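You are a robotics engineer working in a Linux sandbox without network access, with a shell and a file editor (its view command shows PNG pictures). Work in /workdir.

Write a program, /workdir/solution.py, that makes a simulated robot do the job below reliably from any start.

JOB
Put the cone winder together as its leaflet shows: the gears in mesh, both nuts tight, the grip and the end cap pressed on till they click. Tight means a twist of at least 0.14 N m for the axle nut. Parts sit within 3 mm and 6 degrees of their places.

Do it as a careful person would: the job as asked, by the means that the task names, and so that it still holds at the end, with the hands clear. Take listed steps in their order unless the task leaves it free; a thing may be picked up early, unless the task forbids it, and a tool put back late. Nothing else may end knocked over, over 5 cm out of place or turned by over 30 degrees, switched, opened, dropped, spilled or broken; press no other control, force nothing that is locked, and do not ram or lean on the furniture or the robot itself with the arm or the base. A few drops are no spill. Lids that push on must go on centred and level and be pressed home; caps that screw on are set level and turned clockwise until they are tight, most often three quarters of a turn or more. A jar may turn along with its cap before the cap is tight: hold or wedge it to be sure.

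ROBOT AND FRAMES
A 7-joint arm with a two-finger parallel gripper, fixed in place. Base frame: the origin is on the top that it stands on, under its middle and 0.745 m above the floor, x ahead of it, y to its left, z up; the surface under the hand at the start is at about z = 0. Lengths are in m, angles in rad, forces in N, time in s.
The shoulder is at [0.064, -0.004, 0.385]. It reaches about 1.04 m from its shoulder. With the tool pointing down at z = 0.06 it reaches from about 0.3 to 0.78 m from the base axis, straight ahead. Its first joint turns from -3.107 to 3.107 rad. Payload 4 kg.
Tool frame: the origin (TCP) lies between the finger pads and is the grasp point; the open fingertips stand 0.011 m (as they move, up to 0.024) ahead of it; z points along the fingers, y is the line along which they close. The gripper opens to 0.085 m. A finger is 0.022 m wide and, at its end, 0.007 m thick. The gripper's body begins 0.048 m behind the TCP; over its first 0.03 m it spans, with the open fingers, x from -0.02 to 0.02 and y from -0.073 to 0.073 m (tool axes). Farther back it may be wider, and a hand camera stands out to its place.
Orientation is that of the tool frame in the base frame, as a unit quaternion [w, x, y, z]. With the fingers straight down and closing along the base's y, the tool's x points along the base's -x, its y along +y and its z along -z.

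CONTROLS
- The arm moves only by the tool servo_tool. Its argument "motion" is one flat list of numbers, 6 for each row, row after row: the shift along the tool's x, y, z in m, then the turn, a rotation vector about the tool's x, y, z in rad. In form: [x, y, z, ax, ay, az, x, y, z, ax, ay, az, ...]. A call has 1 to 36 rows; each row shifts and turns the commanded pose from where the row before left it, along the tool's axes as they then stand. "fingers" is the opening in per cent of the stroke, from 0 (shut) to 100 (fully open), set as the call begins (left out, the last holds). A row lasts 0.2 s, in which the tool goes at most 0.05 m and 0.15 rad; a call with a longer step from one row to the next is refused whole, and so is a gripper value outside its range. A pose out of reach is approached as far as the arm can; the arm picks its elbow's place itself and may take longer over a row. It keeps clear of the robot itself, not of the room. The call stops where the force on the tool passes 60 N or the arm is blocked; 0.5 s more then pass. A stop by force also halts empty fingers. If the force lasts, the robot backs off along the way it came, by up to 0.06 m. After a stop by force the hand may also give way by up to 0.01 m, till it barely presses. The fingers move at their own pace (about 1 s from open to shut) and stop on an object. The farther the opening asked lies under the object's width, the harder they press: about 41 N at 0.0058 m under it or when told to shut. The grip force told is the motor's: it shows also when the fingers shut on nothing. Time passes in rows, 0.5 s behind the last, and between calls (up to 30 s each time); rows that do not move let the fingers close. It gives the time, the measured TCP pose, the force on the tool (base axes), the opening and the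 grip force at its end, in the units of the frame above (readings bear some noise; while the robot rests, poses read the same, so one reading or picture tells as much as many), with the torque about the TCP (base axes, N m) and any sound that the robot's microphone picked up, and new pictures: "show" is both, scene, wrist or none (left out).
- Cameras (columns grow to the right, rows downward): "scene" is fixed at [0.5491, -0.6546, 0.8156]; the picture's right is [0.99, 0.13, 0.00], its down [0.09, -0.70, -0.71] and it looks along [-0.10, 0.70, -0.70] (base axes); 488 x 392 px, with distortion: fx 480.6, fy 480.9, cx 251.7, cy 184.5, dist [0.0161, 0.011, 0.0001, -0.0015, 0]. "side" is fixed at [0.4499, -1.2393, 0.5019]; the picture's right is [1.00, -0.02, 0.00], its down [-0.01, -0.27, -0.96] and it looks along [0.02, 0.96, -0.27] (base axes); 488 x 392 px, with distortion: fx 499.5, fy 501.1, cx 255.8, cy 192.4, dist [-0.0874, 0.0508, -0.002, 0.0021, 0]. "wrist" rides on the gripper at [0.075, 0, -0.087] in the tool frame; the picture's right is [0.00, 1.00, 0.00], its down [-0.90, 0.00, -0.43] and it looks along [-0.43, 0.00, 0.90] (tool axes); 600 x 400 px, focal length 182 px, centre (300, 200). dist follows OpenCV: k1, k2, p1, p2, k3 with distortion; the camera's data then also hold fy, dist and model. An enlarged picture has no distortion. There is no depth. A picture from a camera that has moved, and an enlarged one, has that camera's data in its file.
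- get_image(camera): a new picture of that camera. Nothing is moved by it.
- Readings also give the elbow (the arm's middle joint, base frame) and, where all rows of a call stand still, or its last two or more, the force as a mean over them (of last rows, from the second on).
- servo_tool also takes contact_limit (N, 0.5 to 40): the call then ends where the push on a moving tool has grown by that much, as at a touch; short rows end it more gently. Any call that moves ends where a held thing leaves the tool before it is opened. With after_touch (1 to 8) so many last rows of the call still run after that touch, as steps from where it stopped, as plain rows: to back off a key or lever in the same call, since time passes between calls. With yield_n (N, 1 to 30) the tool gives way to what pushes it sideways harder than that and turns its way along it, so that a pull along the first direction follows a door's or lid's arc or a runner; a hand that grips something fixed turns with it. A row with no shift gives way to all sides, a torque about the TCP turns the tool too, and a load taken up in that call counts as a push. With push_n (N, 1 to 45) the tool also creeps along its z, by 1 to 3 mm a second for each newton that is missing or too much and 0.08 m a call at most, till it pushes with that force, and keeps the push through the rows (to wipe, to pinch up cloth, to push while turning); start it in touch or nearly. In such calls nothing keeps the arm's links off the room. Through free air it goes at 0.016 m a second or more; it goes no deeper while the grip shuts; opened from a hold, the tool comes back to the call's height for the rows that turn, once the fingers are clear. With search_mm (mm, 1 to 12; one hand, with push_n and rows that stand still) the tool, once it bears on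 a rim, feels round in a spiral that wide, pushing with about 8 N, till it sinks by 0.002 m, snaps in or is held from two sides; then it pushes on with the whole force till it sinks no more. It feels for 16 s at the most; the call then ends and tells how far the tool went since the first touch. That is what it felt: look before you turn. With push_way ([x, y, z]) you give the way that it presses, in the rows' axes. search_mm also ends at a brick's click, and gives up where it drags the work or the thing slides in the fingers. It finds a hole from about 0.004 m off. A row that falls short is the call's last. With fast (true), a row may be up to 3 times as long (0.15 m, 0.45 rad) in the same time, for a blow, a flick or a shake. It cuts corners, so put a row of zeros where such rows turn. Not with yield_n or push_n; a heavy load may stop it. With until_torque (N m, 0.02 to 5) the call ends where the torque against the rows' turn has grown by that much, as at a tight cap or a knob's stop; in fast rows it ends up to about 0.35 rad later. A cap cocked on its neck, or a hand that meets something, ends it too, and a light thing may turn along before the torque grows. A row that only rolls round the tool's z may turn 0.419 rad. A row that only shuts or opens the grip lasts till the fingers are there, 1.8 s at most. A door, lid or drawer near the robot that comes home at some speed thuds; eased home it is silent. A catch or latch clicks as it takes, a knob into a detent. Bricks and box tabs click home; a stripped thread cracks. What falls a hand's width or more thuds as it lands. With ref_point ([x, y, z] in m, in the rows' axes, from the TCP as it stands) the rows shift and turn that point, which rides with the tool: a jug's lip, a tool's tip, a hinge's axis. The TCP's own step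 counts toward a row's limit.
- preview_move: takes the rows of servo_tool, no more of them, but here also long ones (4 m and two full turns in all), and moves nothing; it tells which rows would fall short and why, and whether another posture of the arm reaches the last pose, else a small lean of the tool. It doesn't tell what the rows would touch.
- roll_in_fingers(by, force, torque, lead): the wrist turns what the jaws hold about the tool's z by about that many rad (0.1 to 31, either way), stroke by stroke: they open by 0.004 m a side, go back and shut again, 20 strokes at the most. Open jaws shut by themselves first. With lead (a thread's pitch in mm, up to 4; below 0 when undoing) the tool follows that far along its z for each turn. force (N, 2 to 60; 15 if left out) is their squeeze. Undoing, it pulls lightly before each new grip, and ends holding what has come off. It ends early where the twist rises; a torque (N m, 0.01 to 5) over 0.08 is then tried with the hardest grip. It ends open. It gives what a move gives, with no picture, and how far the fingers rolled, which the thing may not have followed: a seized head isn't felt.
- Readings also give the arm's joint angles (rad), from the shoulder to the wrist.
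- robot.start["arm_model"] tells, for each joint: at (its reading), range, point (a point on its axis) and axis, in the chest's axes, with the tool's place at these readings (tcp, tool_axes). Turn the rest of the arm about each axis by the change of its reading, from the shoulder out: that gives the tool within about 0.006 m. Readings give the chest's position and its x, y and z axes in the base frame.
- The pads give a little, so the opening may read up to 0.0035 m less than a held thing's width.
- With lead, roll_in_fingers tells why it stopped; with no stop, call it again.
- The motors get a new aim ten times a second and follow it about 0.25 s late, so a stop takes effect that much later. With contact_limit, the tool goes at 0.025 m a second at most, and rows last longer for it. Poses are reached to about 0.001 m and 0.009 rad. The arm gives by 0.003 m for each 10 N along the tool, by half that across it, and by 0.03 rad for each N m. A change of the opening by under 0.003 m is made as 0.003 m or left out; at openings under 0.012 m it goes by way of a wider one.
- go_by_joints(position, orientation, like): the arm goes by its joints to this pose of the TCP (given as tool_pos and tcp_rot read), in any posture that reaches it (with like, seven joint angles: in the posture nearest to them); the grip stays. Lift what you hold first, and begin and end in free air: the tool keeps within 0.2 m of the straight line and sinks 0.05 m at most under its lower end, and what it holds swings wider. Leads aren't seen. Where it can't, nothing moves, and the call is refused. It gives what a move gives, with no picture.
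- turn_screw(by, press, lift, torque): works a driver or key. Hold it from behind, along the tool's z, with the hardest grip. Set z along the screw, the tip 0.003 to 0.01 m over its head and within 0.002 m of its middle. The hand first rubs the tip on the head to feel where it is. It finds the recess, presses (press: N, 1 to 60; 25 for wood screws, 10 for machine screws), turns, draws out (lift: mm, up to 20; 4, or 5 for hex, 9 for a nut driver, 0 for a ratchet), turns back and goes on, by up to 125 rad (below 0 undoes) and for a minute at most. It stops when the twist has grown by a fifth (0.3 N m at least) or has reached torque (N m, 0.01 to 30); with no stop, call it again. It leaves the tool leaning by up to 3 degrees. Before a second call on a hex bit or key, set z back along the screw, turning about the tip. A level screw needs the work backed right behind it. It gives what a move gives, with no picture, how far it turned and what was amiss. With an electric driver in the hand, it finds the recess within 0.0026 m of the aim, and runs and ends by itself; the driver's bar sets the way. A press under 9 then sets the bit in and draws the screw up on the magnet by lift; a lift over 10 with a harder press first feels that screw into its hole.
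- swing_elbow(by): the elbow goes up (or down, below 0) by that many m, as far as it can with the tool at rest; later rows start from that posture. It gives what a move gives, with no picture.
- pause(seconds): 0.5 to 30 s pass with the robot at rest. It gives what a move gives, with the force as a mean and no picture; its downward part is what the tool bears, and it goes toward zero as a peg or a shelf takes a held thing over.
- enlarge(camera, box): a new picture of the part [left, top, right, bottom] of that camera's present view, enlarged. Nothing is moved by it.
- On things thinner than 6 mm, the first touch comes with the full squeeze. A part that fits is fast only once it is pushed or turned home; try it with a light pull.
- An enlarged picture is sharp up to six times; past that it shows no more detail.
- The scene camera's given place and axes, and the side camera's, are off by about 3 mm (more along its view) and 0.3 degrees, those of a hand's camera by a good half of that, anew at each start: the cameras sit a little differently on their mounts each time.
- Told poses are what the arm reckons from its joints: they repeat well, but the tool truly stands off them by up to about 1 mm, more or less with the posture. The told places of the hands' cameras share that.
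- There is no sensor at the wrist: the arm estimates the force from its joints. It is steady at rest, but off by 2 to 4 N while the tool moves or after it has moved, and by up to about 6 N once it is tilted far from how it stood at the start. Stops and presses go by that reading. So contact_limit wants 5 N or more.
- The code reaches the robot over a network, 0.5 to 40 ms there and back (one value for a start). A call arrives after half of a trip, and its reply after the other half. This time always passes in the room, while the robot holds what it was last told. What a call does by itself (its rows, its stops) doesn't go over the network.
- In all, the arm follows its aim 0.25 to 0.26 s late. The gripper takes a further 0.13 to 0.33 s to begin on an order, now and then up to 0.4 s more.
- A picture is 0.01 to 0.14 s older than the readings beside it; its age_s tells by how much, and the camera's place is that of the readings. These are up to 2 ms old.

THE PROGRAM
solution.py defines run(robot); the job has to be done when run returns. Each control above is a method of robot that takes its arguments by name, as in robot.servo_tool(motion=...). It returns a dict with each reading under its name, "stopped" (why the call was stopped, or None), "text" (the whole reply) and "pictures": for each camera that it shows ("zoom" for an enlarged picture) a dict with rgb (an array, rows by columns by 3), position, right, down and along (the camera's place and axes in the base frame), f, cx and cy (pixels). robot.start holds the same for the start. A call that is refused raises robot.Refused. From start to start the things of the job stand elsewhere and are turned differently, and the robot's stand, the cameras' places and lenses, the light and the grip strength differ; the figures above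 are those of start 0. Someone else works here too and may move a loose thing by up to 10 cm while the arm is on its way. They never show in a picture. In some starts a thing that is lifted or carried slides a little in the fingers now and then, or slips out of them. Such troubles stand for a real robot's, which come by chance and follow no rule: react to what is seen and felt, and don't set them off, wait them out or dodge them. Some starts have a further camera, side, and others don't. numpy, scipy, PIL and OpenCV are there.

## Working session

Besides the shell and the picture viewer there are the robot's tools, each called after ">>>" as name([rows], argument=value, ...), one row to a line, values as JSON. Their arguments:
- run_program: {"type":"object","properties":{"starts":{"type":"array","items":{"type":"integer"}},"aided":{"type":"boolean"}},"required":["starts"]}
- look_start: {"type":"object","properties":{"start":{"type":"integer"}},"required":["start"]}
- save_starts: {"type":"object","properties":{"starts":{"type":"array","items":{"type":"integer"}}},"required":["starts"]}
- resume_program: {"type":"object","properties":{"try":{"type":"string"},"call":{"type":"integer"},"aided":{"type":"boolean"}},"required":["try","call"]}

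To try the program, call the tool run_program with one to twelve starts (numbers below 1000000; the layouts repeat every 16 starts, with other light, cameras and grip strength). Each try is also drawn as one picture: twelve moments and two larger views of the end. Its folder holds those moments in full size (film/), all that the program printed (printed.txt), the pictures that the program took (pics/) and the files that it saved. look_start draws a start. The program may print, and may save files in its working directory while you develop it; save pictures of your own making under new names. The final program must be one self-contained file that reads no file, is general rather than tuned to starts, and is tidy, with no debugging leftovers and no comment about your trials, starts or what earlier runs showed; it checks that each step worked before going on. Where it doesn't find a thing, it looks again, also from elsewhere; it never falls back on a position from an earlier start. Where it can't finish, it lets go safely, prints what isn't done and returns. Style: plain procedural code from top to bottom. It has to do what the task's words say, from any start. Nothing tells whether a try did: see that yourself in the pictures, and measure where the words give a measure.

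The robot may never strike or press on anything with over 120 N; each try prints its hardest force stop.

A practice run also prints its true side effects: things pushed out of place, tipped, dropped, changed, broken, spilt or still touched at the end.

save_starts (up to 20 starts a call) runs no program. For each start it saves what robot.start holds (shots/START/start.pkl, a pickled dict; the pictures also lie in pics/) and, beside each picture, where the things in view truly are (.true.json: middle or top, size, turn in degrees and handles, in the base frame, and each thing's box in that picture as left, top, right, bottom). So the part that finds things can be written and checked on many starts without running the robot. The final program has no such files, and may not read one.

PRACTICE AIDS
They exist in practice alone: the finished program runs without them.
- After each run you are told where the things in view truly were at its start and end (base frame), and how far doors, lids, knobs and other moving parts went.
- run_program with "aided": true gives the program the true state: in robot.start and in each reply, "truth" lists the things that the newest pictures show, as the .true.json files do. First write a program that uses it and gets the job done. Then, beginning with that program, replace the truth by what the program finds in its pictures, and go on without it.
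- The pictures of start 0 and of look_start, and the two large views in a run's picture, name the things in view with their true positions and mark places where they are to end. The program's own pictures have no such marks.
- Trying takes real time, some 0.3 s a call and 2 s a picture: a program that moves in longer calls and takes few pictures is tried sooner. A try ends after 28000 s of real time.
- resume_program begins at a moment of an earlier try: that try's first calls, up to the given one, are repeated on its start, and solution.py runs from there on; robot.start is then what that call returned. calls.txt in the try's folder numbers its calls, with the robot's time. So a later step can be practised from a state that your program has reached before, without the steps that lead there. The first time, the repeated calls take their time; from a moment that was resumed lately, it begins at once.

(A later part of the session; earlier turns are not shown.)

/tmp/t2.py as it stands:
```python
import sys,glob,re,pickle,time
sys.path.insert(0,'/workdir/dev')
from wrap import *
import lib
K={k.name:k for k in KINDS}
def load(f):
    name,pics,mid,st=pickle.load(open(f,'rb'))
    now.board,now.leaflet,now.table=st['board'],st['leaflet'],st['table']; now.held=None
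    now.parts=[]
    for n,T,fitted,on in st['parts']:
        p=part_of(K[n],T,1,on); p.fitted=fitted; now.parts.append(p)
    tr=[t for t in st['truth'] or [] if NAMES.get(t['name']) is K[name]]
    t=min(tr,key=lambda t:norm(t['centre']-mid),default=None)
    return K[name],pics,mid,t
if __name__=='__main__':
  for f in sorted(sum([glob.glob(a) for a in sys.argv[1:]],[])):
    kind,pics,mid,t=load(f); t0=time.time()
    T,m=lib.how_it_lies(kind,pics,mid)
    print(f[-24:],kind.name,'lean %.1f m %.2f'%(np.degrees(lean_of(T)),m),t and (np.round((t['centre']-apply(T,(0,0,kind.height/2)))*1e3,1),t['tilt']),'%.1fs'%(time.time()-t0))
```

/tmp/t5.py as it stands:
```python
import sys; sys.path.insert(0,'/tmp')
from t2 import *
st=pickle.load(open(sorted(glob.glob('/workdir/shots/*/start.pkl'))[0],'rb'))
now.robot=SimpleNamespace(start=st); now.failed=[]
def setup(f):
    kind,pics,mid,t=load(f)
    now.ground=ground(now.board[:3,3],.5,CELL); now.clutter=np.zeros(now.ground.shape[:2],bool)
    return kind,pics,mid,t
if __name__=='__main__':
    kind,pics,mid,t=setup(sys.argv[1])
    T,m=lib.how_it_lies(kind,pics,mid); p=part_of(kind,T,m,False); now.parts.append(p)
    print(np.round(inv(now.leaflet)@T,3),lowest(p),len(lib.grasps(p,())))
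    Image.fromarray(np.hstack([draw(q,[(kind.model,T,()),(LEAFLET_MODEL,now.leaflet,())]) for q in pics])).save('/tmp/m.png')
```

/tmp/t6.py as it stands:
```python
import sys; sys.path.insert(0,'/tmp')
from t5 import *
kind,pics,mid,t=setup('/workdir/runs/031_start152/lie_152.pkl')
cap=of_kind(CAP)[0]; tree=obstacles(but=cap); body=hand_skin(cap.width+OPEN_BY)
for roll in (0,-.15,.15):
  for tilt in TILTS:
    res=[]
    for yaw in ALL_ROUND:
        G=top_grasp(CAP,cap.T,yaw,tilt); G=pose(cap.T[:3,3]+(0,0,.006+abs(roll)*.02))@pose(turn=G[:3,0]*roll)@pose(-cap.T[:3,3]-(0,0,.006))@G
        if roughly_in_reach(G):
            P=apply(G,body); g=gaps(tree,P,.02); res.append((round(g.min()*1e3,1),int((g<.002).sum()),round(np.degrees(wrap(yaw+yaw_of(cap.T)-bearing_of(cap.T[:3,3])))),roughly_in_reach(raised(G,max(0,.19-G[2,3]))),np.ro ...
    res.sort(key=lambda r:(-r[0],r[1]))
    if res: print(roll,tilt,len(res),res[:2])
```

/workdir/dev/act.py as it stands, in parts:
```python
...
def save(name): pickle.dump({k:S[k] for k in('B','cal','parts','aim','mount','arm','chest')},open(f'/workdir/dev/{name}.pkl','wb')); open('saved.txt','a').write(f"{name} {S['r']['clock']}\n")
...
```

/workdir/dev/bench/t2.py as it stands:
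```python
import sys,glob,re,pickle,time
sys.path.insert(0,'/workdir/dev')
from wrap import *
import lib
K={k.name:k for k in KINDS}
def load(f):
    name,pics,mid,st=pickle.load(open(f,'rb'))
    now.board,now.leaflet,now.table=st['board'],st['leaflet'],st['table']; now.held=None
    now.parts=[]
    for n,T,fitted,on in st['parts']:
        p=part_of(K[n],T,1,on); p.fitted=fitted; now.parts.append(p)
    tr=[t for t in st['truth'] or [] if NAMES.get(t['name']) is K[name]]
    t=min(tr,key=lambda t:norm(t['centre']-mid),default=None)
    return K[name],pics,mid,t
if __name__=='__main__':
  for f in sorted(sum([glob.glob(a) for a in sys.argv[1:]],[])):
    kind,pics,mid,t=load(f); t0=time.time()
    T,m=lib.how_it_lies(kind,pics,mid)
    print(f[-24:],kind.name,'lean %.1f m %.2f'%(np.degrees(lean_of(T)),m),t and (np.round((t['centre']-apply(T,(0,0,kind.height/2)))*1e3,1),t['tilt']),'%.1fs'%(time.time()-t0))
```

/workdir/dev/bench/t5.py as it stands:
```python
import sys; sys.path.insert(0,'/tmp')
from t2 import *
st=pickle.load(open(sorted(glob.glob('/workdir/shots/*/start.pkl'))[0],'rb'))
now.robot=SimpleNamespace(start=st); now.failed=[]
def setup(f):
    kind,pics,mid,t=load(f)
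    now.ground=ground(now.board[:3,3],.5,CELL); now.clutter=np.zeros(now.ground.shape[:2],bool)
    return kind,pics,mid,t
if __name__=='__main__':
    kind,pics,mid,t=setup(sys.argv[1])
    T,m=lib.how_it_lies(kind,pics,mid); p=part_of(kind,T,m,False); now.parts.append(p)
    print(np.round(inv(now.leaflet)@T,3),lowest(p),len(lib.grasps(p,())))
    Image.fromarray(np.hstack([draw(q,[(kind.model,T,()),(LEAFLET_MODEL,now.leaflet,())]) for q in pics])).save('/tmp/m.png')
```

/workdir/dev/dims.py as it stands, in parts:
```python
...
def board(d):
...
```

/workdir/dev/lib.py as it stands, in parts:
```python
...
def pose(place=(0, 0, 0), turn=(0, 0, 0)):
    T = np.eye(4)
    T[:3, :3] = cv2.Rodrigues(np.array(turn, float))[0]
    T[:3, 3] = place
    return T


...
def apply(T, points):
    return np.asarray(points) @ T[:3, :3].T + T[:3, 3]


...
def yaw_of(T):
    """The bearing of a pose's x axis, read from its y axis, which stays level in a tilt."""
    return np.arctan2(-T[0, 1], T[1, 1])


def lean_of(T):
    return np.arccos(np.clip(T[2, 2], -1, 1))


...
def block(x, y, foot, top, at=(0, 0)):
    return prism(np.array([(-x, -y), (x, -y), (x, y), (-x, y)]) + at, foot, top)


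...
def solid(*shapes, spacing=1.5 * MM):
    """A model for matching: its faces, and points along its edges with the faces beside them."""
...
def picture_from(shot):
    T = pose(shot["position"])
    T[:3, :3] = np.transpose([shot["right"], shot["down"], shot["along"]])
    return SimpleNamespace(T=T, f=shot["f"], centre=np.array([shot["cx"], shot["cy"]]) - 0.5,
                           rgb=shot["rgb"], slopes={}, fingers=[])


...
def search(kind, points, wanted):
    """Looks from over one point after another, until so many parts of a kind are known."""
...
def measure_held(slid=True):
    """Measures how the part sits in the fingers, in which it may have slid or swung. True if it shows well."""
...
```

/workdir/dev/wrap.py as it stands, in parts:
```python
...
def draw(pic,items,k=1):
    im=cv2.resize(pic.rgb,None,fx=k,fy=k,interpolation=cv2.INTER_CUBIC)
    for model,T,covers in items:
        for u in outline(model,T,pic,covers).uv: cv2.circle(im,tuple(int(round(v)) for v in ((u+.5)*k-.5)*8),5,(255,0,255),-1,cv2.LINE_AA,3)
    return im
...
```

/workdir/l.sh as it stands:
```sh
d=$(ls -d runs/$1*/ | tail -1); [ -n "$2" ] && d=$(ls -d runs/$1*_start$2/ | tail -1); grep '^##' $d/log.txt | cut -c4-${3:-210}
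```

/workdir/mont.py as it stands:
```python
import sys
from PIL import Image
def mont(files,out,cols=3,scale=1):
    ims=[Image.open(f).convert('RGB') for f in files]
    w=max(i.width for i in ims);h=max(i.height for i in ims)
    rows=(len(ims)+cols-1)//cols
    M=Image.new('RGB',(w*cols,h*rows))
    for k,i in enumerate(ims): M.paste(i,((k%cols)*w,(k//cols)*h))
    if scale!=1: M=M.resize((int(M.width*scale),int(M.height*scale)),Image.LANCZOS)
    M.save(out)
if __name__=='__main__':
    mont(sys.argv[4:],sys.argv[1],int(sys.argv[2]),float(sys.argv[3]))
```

```bash
cd /workdir && sed -i 's/body=hand_skin(cap.width+OPEN_BY)/body=hand_skin(cap.width+float(sys.argv[1]))/; s/for roll in (0,-.15,.15)/for roll in (0,.15,.25)/; s/    if res: print(roll,tilt,len(res),res\[:2\])/    res=[r for r in res if r[3] and r[0]>.5]\n    if res: print(roll,tilt,len(res),[(float(r[0]),r[2],r[4]) for r in res[:2]])/' /tmp/t6.py; python3 /tmp/t6.py .007; python3 mont.py /tmp/m.png 3 1.0 runs/031_start152/pics/000_scene.png runs/031_start152/dbg_173.jpg $(ls runs/031_start152/pics/13[0-9][0-9]_zoom.png | tail -2 | head -1)
```

```text
0 1.0 1 [(1.4, 58, [11.0, -22.0, 21.0])]
0.15 0.25 1 [(3.0, -62, [-20.0, -30.0, -48.0])]
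0.15 0.85 1 [(1.0, 46, [6.0, -22.0, 21.0])]
0.15 1.0 2 [(1.7, 46, [-11.0, -20.0, 24.0]), (1.1, 40, [0.0, -22.0, 21.0])]
0.25 0 3 [(4.8, -68, [-11.0, 16.0, 24.0]), (3.3, -74, [-11.0, 20.0, 24.0])]
0.25 0.25 3 [(6.0, -68, [-55.0, -20.0, -80.0]), (3.8, -62, [-20.0, -66.0, -82.0])]
0.25 0.55 2 [(0.6, 34, [0.0, -26.0, 17.0]), (0.6, 28, [0.0, -26.0, 17.0])]
0.25 0.7 2 [(1.3, 40, [11.0, -26.0, 17.0]), (1.0, 34, [6.0, -26.0, 17.0])]
0.25 0.85 2 [(2.5, 40, [-11.0, -20.0, 24.0]), (1.4, 34, [-11.0, -20.0, 24.0])]
0.25 1.0 3 [(2.2, 40, [-11.0, -20.0, 24.0]), (1.5, 34, [-11.0, -20.0, 24.0])]
```

View /tmp/m.png

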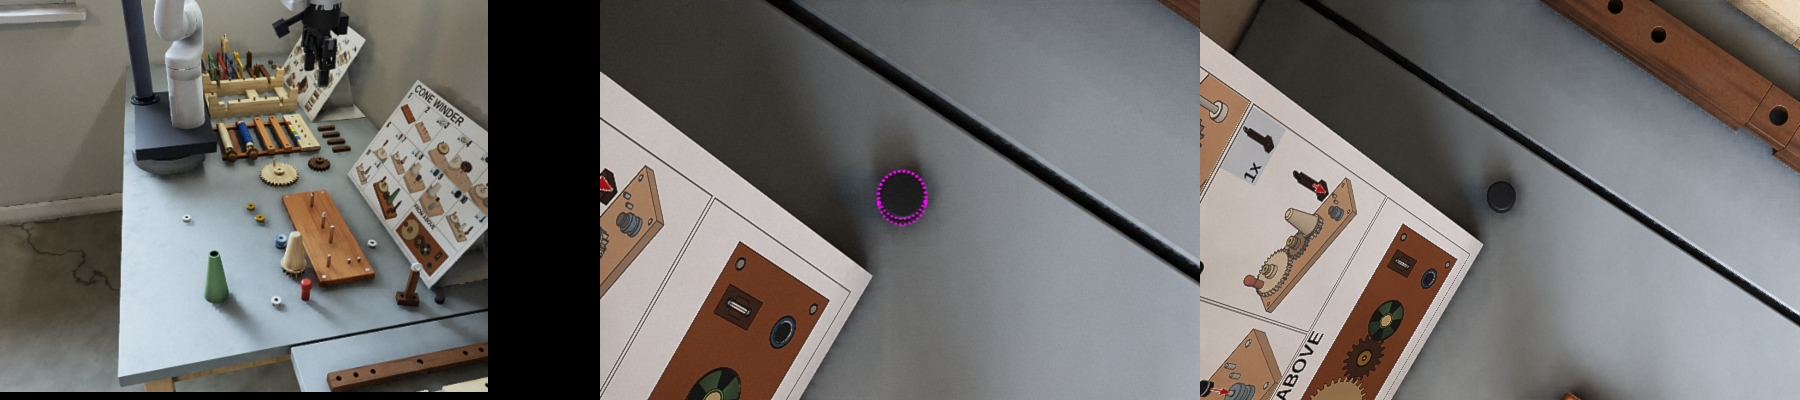

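```bash
cd /workdir && cat > /tmp/t7.py <<'E'
import sys; sys.path.insert(0,'/tmp')
from t5 import *
kind,pics,mid,t=setup('/workdir/runs/031_start152/lie_152.pkl')
name,T,pic,*_=pickle.load(open('/workdir/runs/031_start152/dbg_173.pkl','rb'))
a=draw(pic,[(solid(apply(pose(turn=(-LEAFLET_LEAN, 0, 0)), block(210, 0.5, 0, 297))),now.leaflet,())])
print(np.round(now.board[:3,3],4),np.round(apply(now.leaflet,(0,.0965,0)),4),np.degrees(yaw_of(now.leaflet)))
k2,p2,_,_=load('/workdir/runs/030_start144/lie_003.pkl')
b=draw(p2[1],[(LEAFLET_MODEL,now.leaflet,())])
Image.fromarray(np.hstack([a,b])).save('/tmp/m.png')
for f in sorted(glob.glob('/workdir/runs/03[01]*')):
    L=sorted(glob.glob(f+'/lie_*.pkl'))
    for l in L:
        st=pickle.load(open(l,'rb'))[3]; tr=[t for t in st['truth'] or [] if t['name']=='cone winder leaflet']
        if tr:
            print(f[-3:],np.round(apply(inv(st['leaflet']),tr[0]['centre'])*1e3,1),tr[0]['yaw'],np.degrees(yaw_of(st['leaflet'])).round(1),tr[0]['size']); break
E
python3 /tmp/t7.py
```

```text
[ 0.32  -0.435  0.   ] [ 0.5686 -0.4316  0.    ] -89.14359985830467
144 [ -1.7  95.3 133. ] -45.0 -45.0 [0.42, 0.193, 0.265]
145 [  0.5  94.9 133. ] 1.0 0.7 [0.42, 0.193, 0.265]
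146 [ -8.   97.3 133. ] 0.0 0.7 [0.42, 0.193, 0.265]
147 [ -0.2  95.6 133. ] -90.0 -89.9 [0.42, 0.193, 0.265]
148 [ -0.2  94.5 133. ] -45.0 -44.9 [0.42, 0.193, 0.265]
149 [ -0.4  95.5 133. ] -90.0 -89.8 [0.42, 0.193, 0.265]
150 [ -0.4  94.  133. ] 0.0 0.0 [0.42, 0.193, 0.265]
152 [ -7.7  95.  133. ] -89.0 -89.1 [0.42, 0.193, 0.265]
156 [  0.3  95.5 133. ] 0.0 0.0 [0.42, 0.193, 0.265]
157 [  0.2  95.  133. ] 0.0 0.1 [0.42, 0.193, 0.265]
```

View /tmp/m.png

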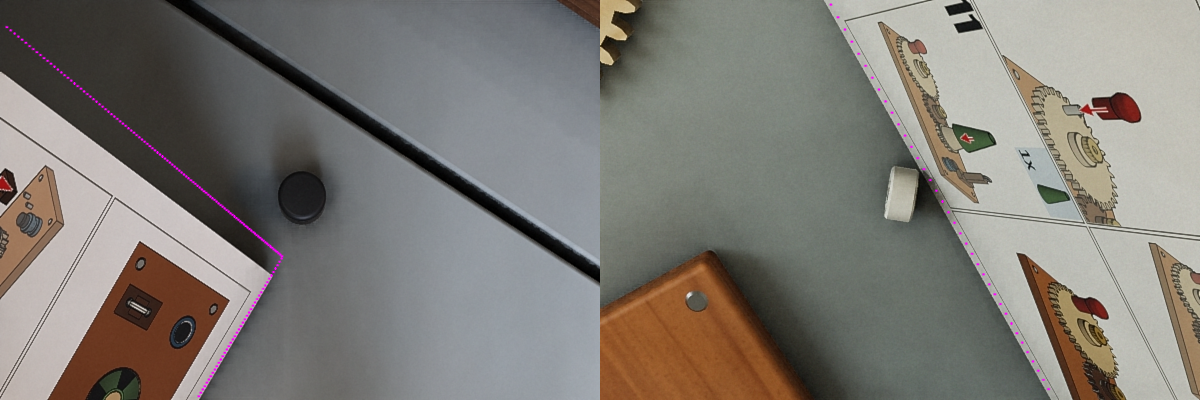

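```bash
cd /workdir && cat /tmp/lf.py; cat > /tmp/t8.py <<'E'
import sys; sys.path.insert(0,'/tmp')
from t5 import *
import json
def png(f):
    j=json.load(open(f[:-4]+'.json')); j['rgb']=np.array(Image.open(f).convert('RGB')); p=picture_from(j); p.eye=p.T.copy(); return p
if __name__=='__main__':
  for f in sorted(glob.glob('/workdir/runs/03[01]*')):
    for l in sorted(glob.glob(f+'/lie_*.pkl')):
        st=pickle.load(open(l,'rb'))[3]; tr=[t for t in st['truth'] or [] if t['name']=='cone winder leaflet']
        if tr: break
    z=sorted(glob.glob(f+'/pics/0*_zoom.png')); pics=[png(q) for q in z[13:16]]
    out=[]
    for x in (-.016,-.008,0,.008,.016):
        T,s,_=fit(LEAFLET_MODEL,st['leaflet']@pose((x,0,0)),pics,[.01,.005,0,0,0,.02],reaches=(5,3))
        out.append(f"{apply(inv(T),tr[0]['centre'])[0]*1e3:.0f}:{s:.2f}")
    print(f[-3:],out)
E
python3 /tmp/t8.py
```

```text
import sys,json,glob,re; sys.path.insert(0,'/workdir/dev')
from wrap import *
def load(f):
    j=json.load(open(f.replace('.png','.json'))); j['rgb']=np.array(Image.open(f).convert('RGB')); return picture_from(j)
if __name__=='__main__':
  ims=[]
  for d in sorted(glob.glob('runs/028*')):
    fs=sorted(glob.glob(d+'/pics/*zoom.png'))[10:16]
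    B=pickle.load(open(d+'/dbg_001.pkl','rb'))[-1]
    P=[load(f) for f in fs]
    for p in P: p.eye=p.T
    L,s,_=fit(LEAFLET_MODEL,B@pose((0,.148,0)),P[-3:],[0.02, 0.02, 0, 0, 0, 0.05], search=20, reaches=(6, 4, 3))
    U=inv(B)@L; print(d,np.round(U[:3,3]*1e3,1),round(np.degrees(yaw_of(U)),1),round(s,2))
    if d.endswith(('125','120')): ims+=[draw(p,[(LEAFLET_MODEL,L,())]) for p in P[-3:]]
  Image.fromarray(np.vstack([np.hstack(ims[:3]),np.hstack(ims[3:])])).save('/tmp/m.png')
144 ['16:0.56', '7:0.75', '-2:0.76', '-10:0.64', '-18:0.51']
145 ['15:0.41', '8:0.50', '-1:0.62', '-9:0.57', '-15:0.46']
146 ['10:0.63', '1:0.79', '-9:0.59', '-17:0.46', '-23:0.44']
147 ['16:0.50', '10:0.60', '1:0.87', '-8:0.68', '-16:0.50']
148 ['16:0.52', '8:0.68', '-1:0.85', '-9:0.64', '-15:0.51']
149 ['14:0.59', '9:0.48', '2:0.85', '-8:0.66', '-16:0.50']
150 ['13:0.66', '7:0.57', '2:0.88', '-7:0.66', '-17:0.55']
152 ['8:0.68', '-0:0.88', '-9:0.66', '-15:0.53', '-22:0.50']
156 ['18:0.54', '10:0.69', '0:0.89', '-8:0.67', '-15:0.54']
157 ['18:0.54', '10:0.70', '1:0.84', '-7:0.66', '-17:0.53']
```

```bash
cd /workdir && cat > /tmp/t9.py <<'E'
import sys; sys.path.insert(0,'/tmp')
from t5 import *
import collections
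D=collections.defaultdict(list)
for d in sorted(sum([glob.glob(f'/workdir/runs/{a}*') for a in sys.argv[1:]],[])):
    for l in open(d+'/log.txt'):
        m=re.search(r'## (\d+) \d+ measure_held.*?(True|False) score (\S+).*TRUE-d \[(.*?)\] yaw \S+ tilt (\S+) dbg (\d+)',l)
        if not m: continue
        name,T,pic,*_=pickle.load(open(f'{d}/dbg_{int(m.group(6)):03d}.pkl','rb'))
        lean=np.degrees(lean_of(T)); tilt=float(m.group(5)); e=min(abs(lean-tilt),abs(180-lean-tilt) if name in('collar','roller') else 999); dd=np.array(eval(m.group(4)))
        D[name].append((e,norm(dd[:2]),abs(dd[2]),f'{d[-12:-9]}_{d[-3:]}#{m.group(6)} {lean:.0f}/{tilt:.0f} {dd.tolist()} s{m.group(3)}'))
for k,v in D.items():
    bad=[x[3] for x in v if x[0]>3 or x[1]>2.5 or x[2]>2.5]
    print(k,len(v),len(bad),bad[:7])
E
python3 /tmp/t9.py 030 031; for s in 148 149 150 152 156; do ./l.sh 031 $s | grep -A0 "STEP.*True" | awk '$NF>95' | tr '\n' ';'; echo $s; done
```

```text
collar 133 1 ['031_148#16 0/4 [0.0, -0.6, -1.1] s0.64']
grip 52 16 ['030_146#46 92/85 [-2.6, 0.4, -1.6] s0.27', '031_152#77 91/85 [-0.4, -1.5, -1.2] s0.72', '031_152#78 91/85 [-0.2, -1.6, -1.0] s0.75', '031_152#79 1/6 [0.4, 0.9, -0.0] s0.68', '031_152#80 89/83 [-0.8, -1.5, 0.5] s0.78', '031_152#91 88/85 [-0.9, 0.1, -0.4] s0.74', '031_152#97 88/85 [-0.8, -0.6, -0.4] s0.75']
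spindle 19 2 ['030_144#33 98/100 [-1.6, 2.6, -1.0] s0.56', '030_144#34 99/100 [-2.0, 1.9, -0.9] s0.56']
crank gear 14 1 ['030_147#64 0/4 [0.8, -1.2, 3.0] s0.51']
yarn guide 9 0 []
cone 13 0 []
nut 36 0 []
idler gear 20 0 []
roller 22 3 ['030_147#5 12/3 [1.0, -0.8, -1.2] s0.28', '030_147#6 6/3 [0.5, 0.5, 5.2] s0.34', '030_147#7 0/4 [-0.8, -0.0, 5.7] s0.34']
end cap 12 2 ['031_149#108 7/1 [0.1, -1.0, -0.3] s0.77', '031_150#97 9/1 [0.9, -0.3, -0.5] s0.69']
STEP 0 done collar on axle 1 True 323;STEP 0 done collar on axle 3 True 892;148
STEP 0 done collar on axle 1 True 217;STEP 0 done spindle True 108;STEP 0 done end cap True 159;149
STEP 0 done grip True 123;STEP 0 done end cap True 252;150
STEP 0 done collar on axle 2 True 209;STEP 0 done collar on axle 3 True 180;STEP 0 done grip True 423;STEP 0 done end cap True 168;152
STEP 0 done collar on axle 1 True 173;STEP 0 done nut on axle 1 True 98;156
```

```bash
cd /workdir && ls && wc -l src/*.py
```

```text
build.py
dev
l.sh
mont.py
p.sh
pics
runs
shots
solution.py
src
src_v1
st.py
start0
tr.py
  149 src/10_geometry.py
   86 src/20_kit.py
  129 src/30_match.py
  216 src/40_arm.py
   59 src/50_camera.py
   85 src/60_board.py
  201 src/70_find.py
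  160 src/75_search.py
  263 src/80_handle.py
  195 src/85_fit.py
   60 src/90_run.py
 1603 total
```

```bash
cd /workdir && cat src/10_geometry.py src/20_kit.py src/30_match.py
```

```text
"""Puts the cone winder together as its leaflet shows.

The hand camera finds the base board and the loose parts by matching the outlines of
their models to its pictures. Each part is then picked up, measured in the fingers and
lowered on to its pin, and every step is checked by feel and by sight.

Poses are 4 x 4 matrices in the base frame. A part's own origin is the middle of its
underside; the board's is its middle at table height, with y towards the leaflet.
"""
from types import SimpleNamespace

import cv2
import numpy as np
from numpy.linalg import inv, norm
from scipy.optimize import least_squares
from scipy.spatial import Delaunay, cKDTree
from scipy.spatial.transform import Rotation

MM = 0.001
PI = np.pi

# What the program knows at present about the robot and the things on the table.
now = SimpleNamespace()


# ---------------------------------------------------------------- poses

def pose(place=(0, 0, 0), turn=(0, 0, 0)):
    T = np.eye(4)
    T[:3, :3] = cv2.Rodrigues(np.array(turn, float))[0]
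    T[:3, 3] = place
    return T


def level(place=(0, 0, 0), yaw=0.0):
    return pose(place, (0, 0, yaw))


def spun(T, angle):
    return T @ level(yaw=angle)


def raised(T, height):
    return pose((0, 0, height)) @ T


def apply(T, points):
    return np.asarray(points) @ T[:3, :3].T + T[:3, 3]


def turn_of(T):
    return Rotation.from_matrix(T[:3, :3]).as_rotvec()


def yaw_of(T):
    """The bearing of a pose's x axis, read from its y axis, which stays level in a tilt."""
    return np.arctan2(-T[0, 1], T[1, 1])


def lean_of(T):
    return np.arccos(np.clip(T[2, 2], -1, 1))


def apart(A, B):
    return norm(A[:2, 3] - B[:2, 3])


def hand_pose(place, yaw, tilt=0.0):
    """The fingers down, the camera's side towards `yaw`, tilted about the line they close along."""
    return level(place, yaw) @ pose(turn=(PI, 0, 0)) @ pose(turn=(0, tilt, 0))


def heading(angle):
    return np.array([np.cos(angle), np.sin(angle), 0.0])


def wrap(angle, period=2 * PI):
    return (angle + period / 2) % period - period / 2


# ---------------------------------------------------------------- shapes (drawn in mm)

def lathe(profile, at=(0, 0), sides=32):
    """A turned shape, as rings of points, from a list of (radius, height)."""
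    a = np.arange(sides) * 2 * PI / sides
    rings = [np.c_[at[0] + r * np.cos(a), at[1] + r * np.sin(a), 0 * a + z] for r, z in profile]
    return np.array(rings) * MM


def prism(corners, foot, top):
    rim = np.array(corners, float)
    core = rim.mean(0) + (rim - rim.mean(0)) * 0.01
    rings = ((core, foot), (rim, foot), (rim, top), (core, top))
    return np.array([np.c_[ring, np.full(len(rim), z)] for ring, z in rings]) * MM


def block(x, y, foot, top, at=(0, 0)):
    return prism(np.array([(-x, -y), (x, -y), (x, y), (-x, y)]) + at, foot, top)


def gear(teeth, top):
    pitch = 1.6 * teeth
    flank = [(pitch - 3.55, 2.4), (pitch - 0.2, 2.25), (pitch + 3.05, 0.85)]
    tooth = [(r, -half) for r, half in flank] + flank[::-1]
    angles = np.arange(teeth) * 2 * PI / teeth
    return prism([r * heading(a + half / r)[:2] for a in angles for r, half in tooth], 0, top)


def stepped_pin(at, shoulder, top):
    return lathe([(4, 18), (4, shoulder - 0.6), (3.4, shoulder), (3, shoulder),
                  (3, top - 1), (2, top), (0.1, top)], at, 24)


def solid(*shapes, spacing=1.5 * MM):
    """A model for matching: its faces, and points along its edges with the faces beside them."""
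    quads, normals, edges = [], [], []
    for V in shapes:
        W = np.roll(V, -1, 1)
        Q = np.stack([V[:-1], W[:-1], W[1:], V[1:]], 2)
        N = np.cross(Q[:, :, 2] - Q[:, :, 0], Q[:, :, 3] - Q[:, :, 1])
        N /= norm(N, axis=-1, keepdims=True) + 1e-15
        quads.append(Q.reshape(-1, 4, 3))
        normals.append(N.reshape(-1, 3))
        edges.append(np.stack([V[1:-1], W[1:-1], N[:-1], N[1:]], 2).reshape(-1, 4, 3))
        edges.append(np.stack([V[:-1], V[1:], np.roll(N, 1, 1), N], 2).reshape(-1, 4, 3))
    E = np.concatenate(edges)
    E = E[np.sum(E[:, 2] * E[:, 3], 1) < 0.99999]
    length = norm(E[:, 1] - E[:, 0], axis=1)
    count = np.maximum(1, np.round(length / spacing)).astype(int)
    share = np.concatenate([(np.arange(n) + 0.5) / n for n in count])[:, None]
    E, length, count = (np.repeat(v, count, 0) for v in (E, length, count))
    return SimpleNamespace(
        quads=np.concatenate(quads), normals=np.concatenate(normals),
        points=E[:, 0] + share * (E[:, 1] - E[:, 0]), along=(E[:, 1] - E[:, 0]) / length[:, None],
        faces=E[:, 2:], length=length / count, crease=np.sum(E[:, 2] * E[:, 3], 1) < 0.8)


def skin(*shapes, spacing=4 * MM):
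    """Points spread over the surface of shapes, for measuring clearances."""
    points = []
    for V in shapes:
        W = np.roll(V, -1, 1)
        for a, b, c, d in np.stack([V[:-1], W[:-1], V[1:], W[1:]], 2).reshape(-1, 4, 3):
            u = np.linspace(0, 1, 2 + int(max(norm(b - a), norm(d - c)) / spacing))[:, None, None]
            v = np.linspace(0, 1, 2 + int(norm(c - a) / spacing))[:, None]
            points.append(((a + (b - a) * u) * (1 - v) + (c + (d - c) * u) * v).reshape(-1, 3))
    points = np.concatenate(points)
    return points[np.unique(np.round(points / spacing), axis=0, return_index=True)[1]]


# ---------------------------------------------------------------- the kit

AXLE_1, AXLE_2, AXLE_3 = (-88, 0), (-7.4, 0), (44.2, 0)
ROLLER_PIN, DOWELS, CRANK_PIN = (112, -30), (112, 27), (-37, 0)

PINS = [stepped_pin(AXLE_1, 53.5, 64.3), stepped_pin(AXLE_2, 53.5, 64.3),
        lathe([(4, 18), (4, 65.6), (2.8, 66.8), (0.1, 66.8)], AXLE_3, 24),
        stepped_pin(ROLLER_PIN, 43.2, 51.7)]
PINS += [lathe([(3, 18), (3, 29.5), (2, 30.5), (0.1, 30.5)], np.add(DOWELS, (0, y)), 24)
         for y in (-11, 11)]
SCREWS = [lathe([(4.5, 17), (4.5, 17.6), (3.5, 18.6), (0.1, 18.6)], (x, y), 24)
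          for x in (-138.2, 138.2) for y in (-48.15, 48.15)]
BOARD_MODEL = solid(*PINS, *SCREWS)
SLAB_MODEL = solid(block(150, 60, 0, 18), spacing=4 * MM)
BOARD_SKIN = skin(block(150, 60, 0, 18), *PINS)

# The leaflet leans back from its foot edge, which is its origin.
LEAFLET_LEAN = 0.471
LEAFLET_MODEL = solid(apply(pose(turn=(-LEAFLET_LEAN, 0, 0)), block(210, 0.5, 0, 297)), spacing=5 * MM)

PIN_ON_CRANK = lathe([(4, 12), (4, 35), (3, 36), (0.1, 36)], CRANK_PIN, 24)
PIN_ON_CRANK_MODEL = solid(PIN_ON_CRANK)
GUIDE_EYE = apply(pose((0, 0, 0.0963), (0, PI / 2, 0)), lathe(
    [(7.85 + 2.67 * np.cos(a), 2.67 * np.sin(a)) for a in np.linspace(-PI, PI, 13)], sides=24))
GUIDE_HOLES = [lathe([(3.5, 16.22), (3.4, 16.22), (3.4, 15)], (0, y), 16) for y in (-11, 11)]


def kind_of(name, shapes, tint, shows, width, reach, waist, count=1, repeats=0, squeeze=7, proud=0):
    """A kind of part, of which the kit has `count`. Its tint is its colour against the table's,
    and it `shows` that share of its edges in a picture. The fingertips go down to `reach` mm above
    its underside; the pads bear at its `waist`, `width` mm apart, and close by `squeeze` mm more.
    Its outline `repeats` so often in a full turn (0: it is round). It stands `proud` of its seat
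    by so many mm until it is pressed or screwed home."""
    points = skin(*shapes)
    height, radius = max(shape[..., 2].max() for shape in shapes), norm(points[:, :2], axis=1).max()
    return SimpleNamespace(
        name=name, model=solid(*shapes), skin=points, tint=np.array(tint), shows=shows,
        width=width * MM, reach=reach * MM, waist=waist * MM, count=count, repeats=repeats,
        squeeze=squeeze * MM, proud=proud * MM, height=height, radius=radius,
        size=max(height, 2 * radius), middle=np.array([0, 0, points[:, 2].mean()]))


COLLAR = kind_of(
    "collar", [lathe([(4.25, 5), (4.25, 0), (9.2, 0), (10, 0.8), (10, 9.2), (9.2, 10), (4.25, 10), (4.25, 5)])],
    tint=(0.03, 0.01, 0.45), shows=0.82, width=20, reach=2.5, waist=5, count=3)
CRANK = kind_of(
    "crank gear", [gear(32, 12), lathe([(15, 12), (15, 24), (4.2, 24), (4.2, 12)]), PIN_ON_CRANK],
    tint=(0.1, -0.17, 0.3), shows=0.48, width=30, reach=14, waist=19, repeats=32)
IDLER = kind_of(
    "idler gear", [gear(18, 12), lathe([(12, 12), (12, 24), (4.25, 24), (4.25, 12)])],
    tint=(0.33, -0.21, -0.45), shows=0.43, width=24, reach=14, waist=12, repeats=18)
NUT = kind_of(
    "nut", [lathe([(3.2, 6), (3.2, 0), (7, 0), (7, 4.5), (11, 4.5), (11, 12.4), (10.4, 13), (3.2, 13), (3.2, 6)])],
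    tint=(0.22, -0.85, -0.2), shows=0.78, width=22, reach=3.5, waist=8.5, count=2, proud=6.5)
GRIP = kind_of(
    "grip", [lathe([(4.3, 20), (4.3, 0), (8.3, 0), (8.3, 24), (11.2, 35.5), (11.2, 38), (10.4, 44),
                    (9.2, 46.7), (6.8, 48), (0.1, 48)])],
    tint=(0.96, -0.17, -0.65), shows=0.78, width=23, reach=20, waist=37, proud=1.5)
SPINDLE = kind_of(
    "spindle", [gear(14, 14), lathe([(0.1, 15.6), (27.2, 15.6), (27.2, 19.2), (22.6, 19.2),
                                     (12.75, 94.7), (8.1, 99.2), (0.1, 99.2)])],
    tint=(0.17, -0.28, 0.05), shows=0.55, width=34.6, reach=60, waist=62, repeats=14)
ROLLER = kind_of(
    "roller", [lathe([(4.15, 12), (4.15, 0), (12.2, 0), (13, 0.8), (13, 7.2), (9.2, 9.5), (9.2, 14.5),
                      (13, 16.8), (13, 23.2), (12.2, 24), (4.15, 24), (4.15, 12)])],
    tint=(-0.34, 0.21, -0.3), shows=0.68, width=26, reach=3, waist=12)
CAP = kind_of(
    "end cap", [lathe([(3.5, 8), (3.5, 0), (9, 0), (9, 11), (8.55, 12.05), (7.5, 12.5), (0.1, 12.5)])],
    tint=(0.02, 0.02, -0.85), shows=0.8, width=18, reach=2.5, waist=6, proud=1.5)
GUIDE = kind_of(
    "yarn guide", [block(10.9, 19.8, 0, 16.2), block(6.8, 6.7, 16.2, 86.8), GUIDE_EYE, *GUIDE_HOLES],
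    tint=(0.4, -0.26, -0.9), shows=0.62, width=13.6, reach=45, waist=58, repeats=2)
CONE = kind_of(
    "cone", [lathe([(21.5, 15), (23.4, 0), (25.4, 0), (10.5, 110.3), (8.4, 110.3), (10.4, 95)])],
    tint=(-0.19, -0.33, -0.4), shows=0.7, width=29, reach=80, waist=82, squeeze=3.5)
KINDS = [CRANK, CONE, SPINDLE, IDLER, GUIDE, GRIP, ROLLER, NUT, COLLAR, CAP]  # the largest first


def part_of(kind, T, merit, on_table):
    """A part at pose T. It is `on_table` if it stands there upright."""
    return SimpleNamespace(kind=kind, T=T, merit=merit, on_table=on_table, fitted=False, width=kind.width)


def lowest(part):
    return apply(part.T, part.kind.model.points)[:, 2].min()

# ---------------------------------------------------------------- matching models to pictures

def pixels(picture, points):
    seen = apply(inv(picture.T), points)
    return seen[..., :2] / np.maximum(seen[..., 2:], 1e-3) * picture.f + picture.centre


def inside(picture, uv, margin):
    return (uv > margin).all(-1) & (uv < np.array(picture.rgb.shape[1::-1]) - 1 - margin).all(-1)


def sample(image, uv):
    uv = uv.astype(np.float32)
    return cv2.remap(image, uv[..., 0], uv[..., 1], cv2.INTER_LINEAR)


def hidden(model, eye, points):
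    """Which points the model hides from the eye; all in the model's own frame."""
    height = np.sum((eye - model.quads[:, 0]) * model.normals, 1)
    front = height > 0
    quads, rays = model.quads[front] - eye, points - eye
    sides = np.cross(quads, np.roll(quads, -1, 1))
    hit = rays @ model.normals[front].T + height[front] < -0.3 * MM
    for k in range(4):
        hit &= rays @ sides[:, k].T <= 0
    return hit.any(1)


def outline(model, T, picture, covers=()):
    """The edge points of a model at pose T that a picture shows: where they are on the model
    and in the picture, their normals there, and the length in pixels that each stands for."""
    eye = picture.T[:3, 3]
    own_eye = apply(inv(T), eye)
    facing = np.einsum("ijk,ik->ij", model.faces, own_eye - model.points) > 0
    i = np.flatnonzero((facing[:, 0] != facing[:, 1]) | (facing[:, 0] & model.crease))
    i = i[inside(picture, pixels(picture, apply(T, model.points[i])), 3)]
    for cover, U in [*picture.fingers, *covers, (model, T)]:
        i = i[~hidden(cover, apply(inv(U), eye), apply(inv(U) @ T, model.points[i]))]
    points = model.points[i]
    uv = pixels(picture, apply(T, points))
    step = (pixels(picture, apply(T, points + 1e-4 * model.along[i])) - uv) * 1e4
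    scale = norm(step, axis=1) + 1e-9
    return SimpleNamespace(points=points, uv=uv, weight=scale * model.length[i],
                           normal=np.c_[-step[:, 1], step[:, 0]] / scale[:, None])


def contrast(picture, uv, normal, blur):
    """How steeply the picture changes at uv (edge points by trials), across and along the edge."""
    if blur not in picture.slopes:
        image = cv2.GaussianBlur(np.sqrt(picture.rgb.astype(np.float32) + 4), (0, 0), blur)
        picture.slopes[blur] = [cv2.Sobel(image, cv2.CV_32F, *way, scale=blur / 8)
                                for way in ((1, 0), (0, 1))]
    gx, gy = (sample(slope, uv) for slope in picture.slopes[blur])
    nx, ny = normal.T[:, :, None, None].astype(np.float32)
    return norm(gx * nx + gy * ny, axis=-1), norm(gy * nx - gx * ny, axis=-1)


def best_shift(picture, edge, reach, step=2.0, blur=1.5):
    """The best agreement (up to 1) of an outline with the picture's edges within `reach`
    pixels, and the shift that gives it."""
    if len(edge.uv) < 8:
        return 0.0, np.zeros(2)
    some = slice(None, None, len(edge.uv) // (150 if reach else 2000) + 1)
    steps = np.arange(-reach, reach + 0.1, step)
    shifts = np.stack(np.meshgrid(steps, steps), -1).reshape(-1, 2)
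    across, along = contrast(picture, edge.uv[some, None] + shifts, edge.normal[some], blur)
    agreement = (across ** 2 - along ** 2) / (across ** 2 + along ** 2 + 0.12 ** 2)
    score = np.average(agreement * (0.6 + 0.4 * across / (across + 0.6)), 0, edge.weight[some])
    return score.max(), shifts[np.argmax(score)]


def match_score(model, T, picture, covers=()):
    return best_shift(picture, outline(model, T, picture, covers), 0, blur=1.2)[0]


def nearest_edges(picture, uv, normal, reach):
    """The nearest edge along each normal, in pixels, and how far it can be trusted."""
    steps = np.arange(-reach - 0.5, reach + 0.6, 0.5)
    across, along = contrast(picture, uv[:, None] + steps[:, None] * normal[:, None], normal, 1.0)
    before, here, after = across[:, :-2], across[:, 1:-1], across[:, 2:]
    peak = (here >= before) & (here > after) & (here > 1.5 * along[:, 1:-1])
    merit = peak * here / (here + 0.25) * np.exp(-(steps[1:-1] / reach) ** 2)
    best = np.arange(len(uv)), np.argmax(merit, 1)
    a, b, c = before[best], here[best], after[best]
    offset = steps[1:-1][best[1]] + 0.25 * np.clip((a - c) / (a - 2 * b + c - 1e-9), -1, 1)
    return offset, (merit[best] > 0) * b ** 2 / (b ** 2 + 0.15 ** 2)


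def fit(model, T, pictures, spread, covers=(), search=0, reaches=(5, 3, 2.5), frame=None):
    """Draws a model's pose T to the edges in the pictures. `spread` tells how far it may be off
    along and about the axes of `frame`; six more numbers do the same for the camera's mount.
    Returns the pose, its score and the correction of the mount."""
    frame = pose(T[:3, 3]) if frame is None else frame
    spread = np.r_[spread, np.zeros(12 - len(spread))]
    free = np.eye(12)[spread > 0] * spread

    def corrected(x):
        change = x @ free
        moved = frame @ pose(change[:3], change[3:6]) @ inv(frame) @ T
        return moved, pose(change[6:9], change[9:])

    def as_seen(x):
        moved, mount = corrected(x)
        return [p.eye @ inv(p.eye @ mount) @ moved for p in pictures]

    def misfit(x):
        misses = np.concatenate([
            trust * np.sum((pixels(picture, apply(U, edge.points)) - edge.uv) * edge.normal, 1)
            for picture, U, (edge, trust) in zip(pictures, as_seen(x), found)])
        soft = np.sign(misses) * reach / 3 * np.sqrt(np.log1p((misses * 3 / reach) ** 2))
        return np.r_[soft, 2 * x]

    x = np.zeros(len(free))
    for reach in reaches:
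        found = []
        for picture, U in zip(pictures, as_seen(x)):
            edge, trust = outline(model, U, picture, covers), 0.0
            if len(edge.uv) >= 8:
                if search:
                    edge.uv = edge.uv + best_shift(picture, edge, search)[1]
                offset, trust = nearest_edges(picture, edge.uv, edge.normal, reach)
                edge.uv = edge.uv + offset[:, None] * edge.normal
            found.append((edge, np.sqrt(trust * np.minimum(edge.weight, 6) / 6)))
        x, search = least_squares(misfit, x, max_nfev=10, method="lm").x, 0
    score = np.mean([match_score(model, U, p, covers) for p, U in zip(pictures, as_seen(x))])
    moved, mount = corrected(x)
    return moved, score, mount
```

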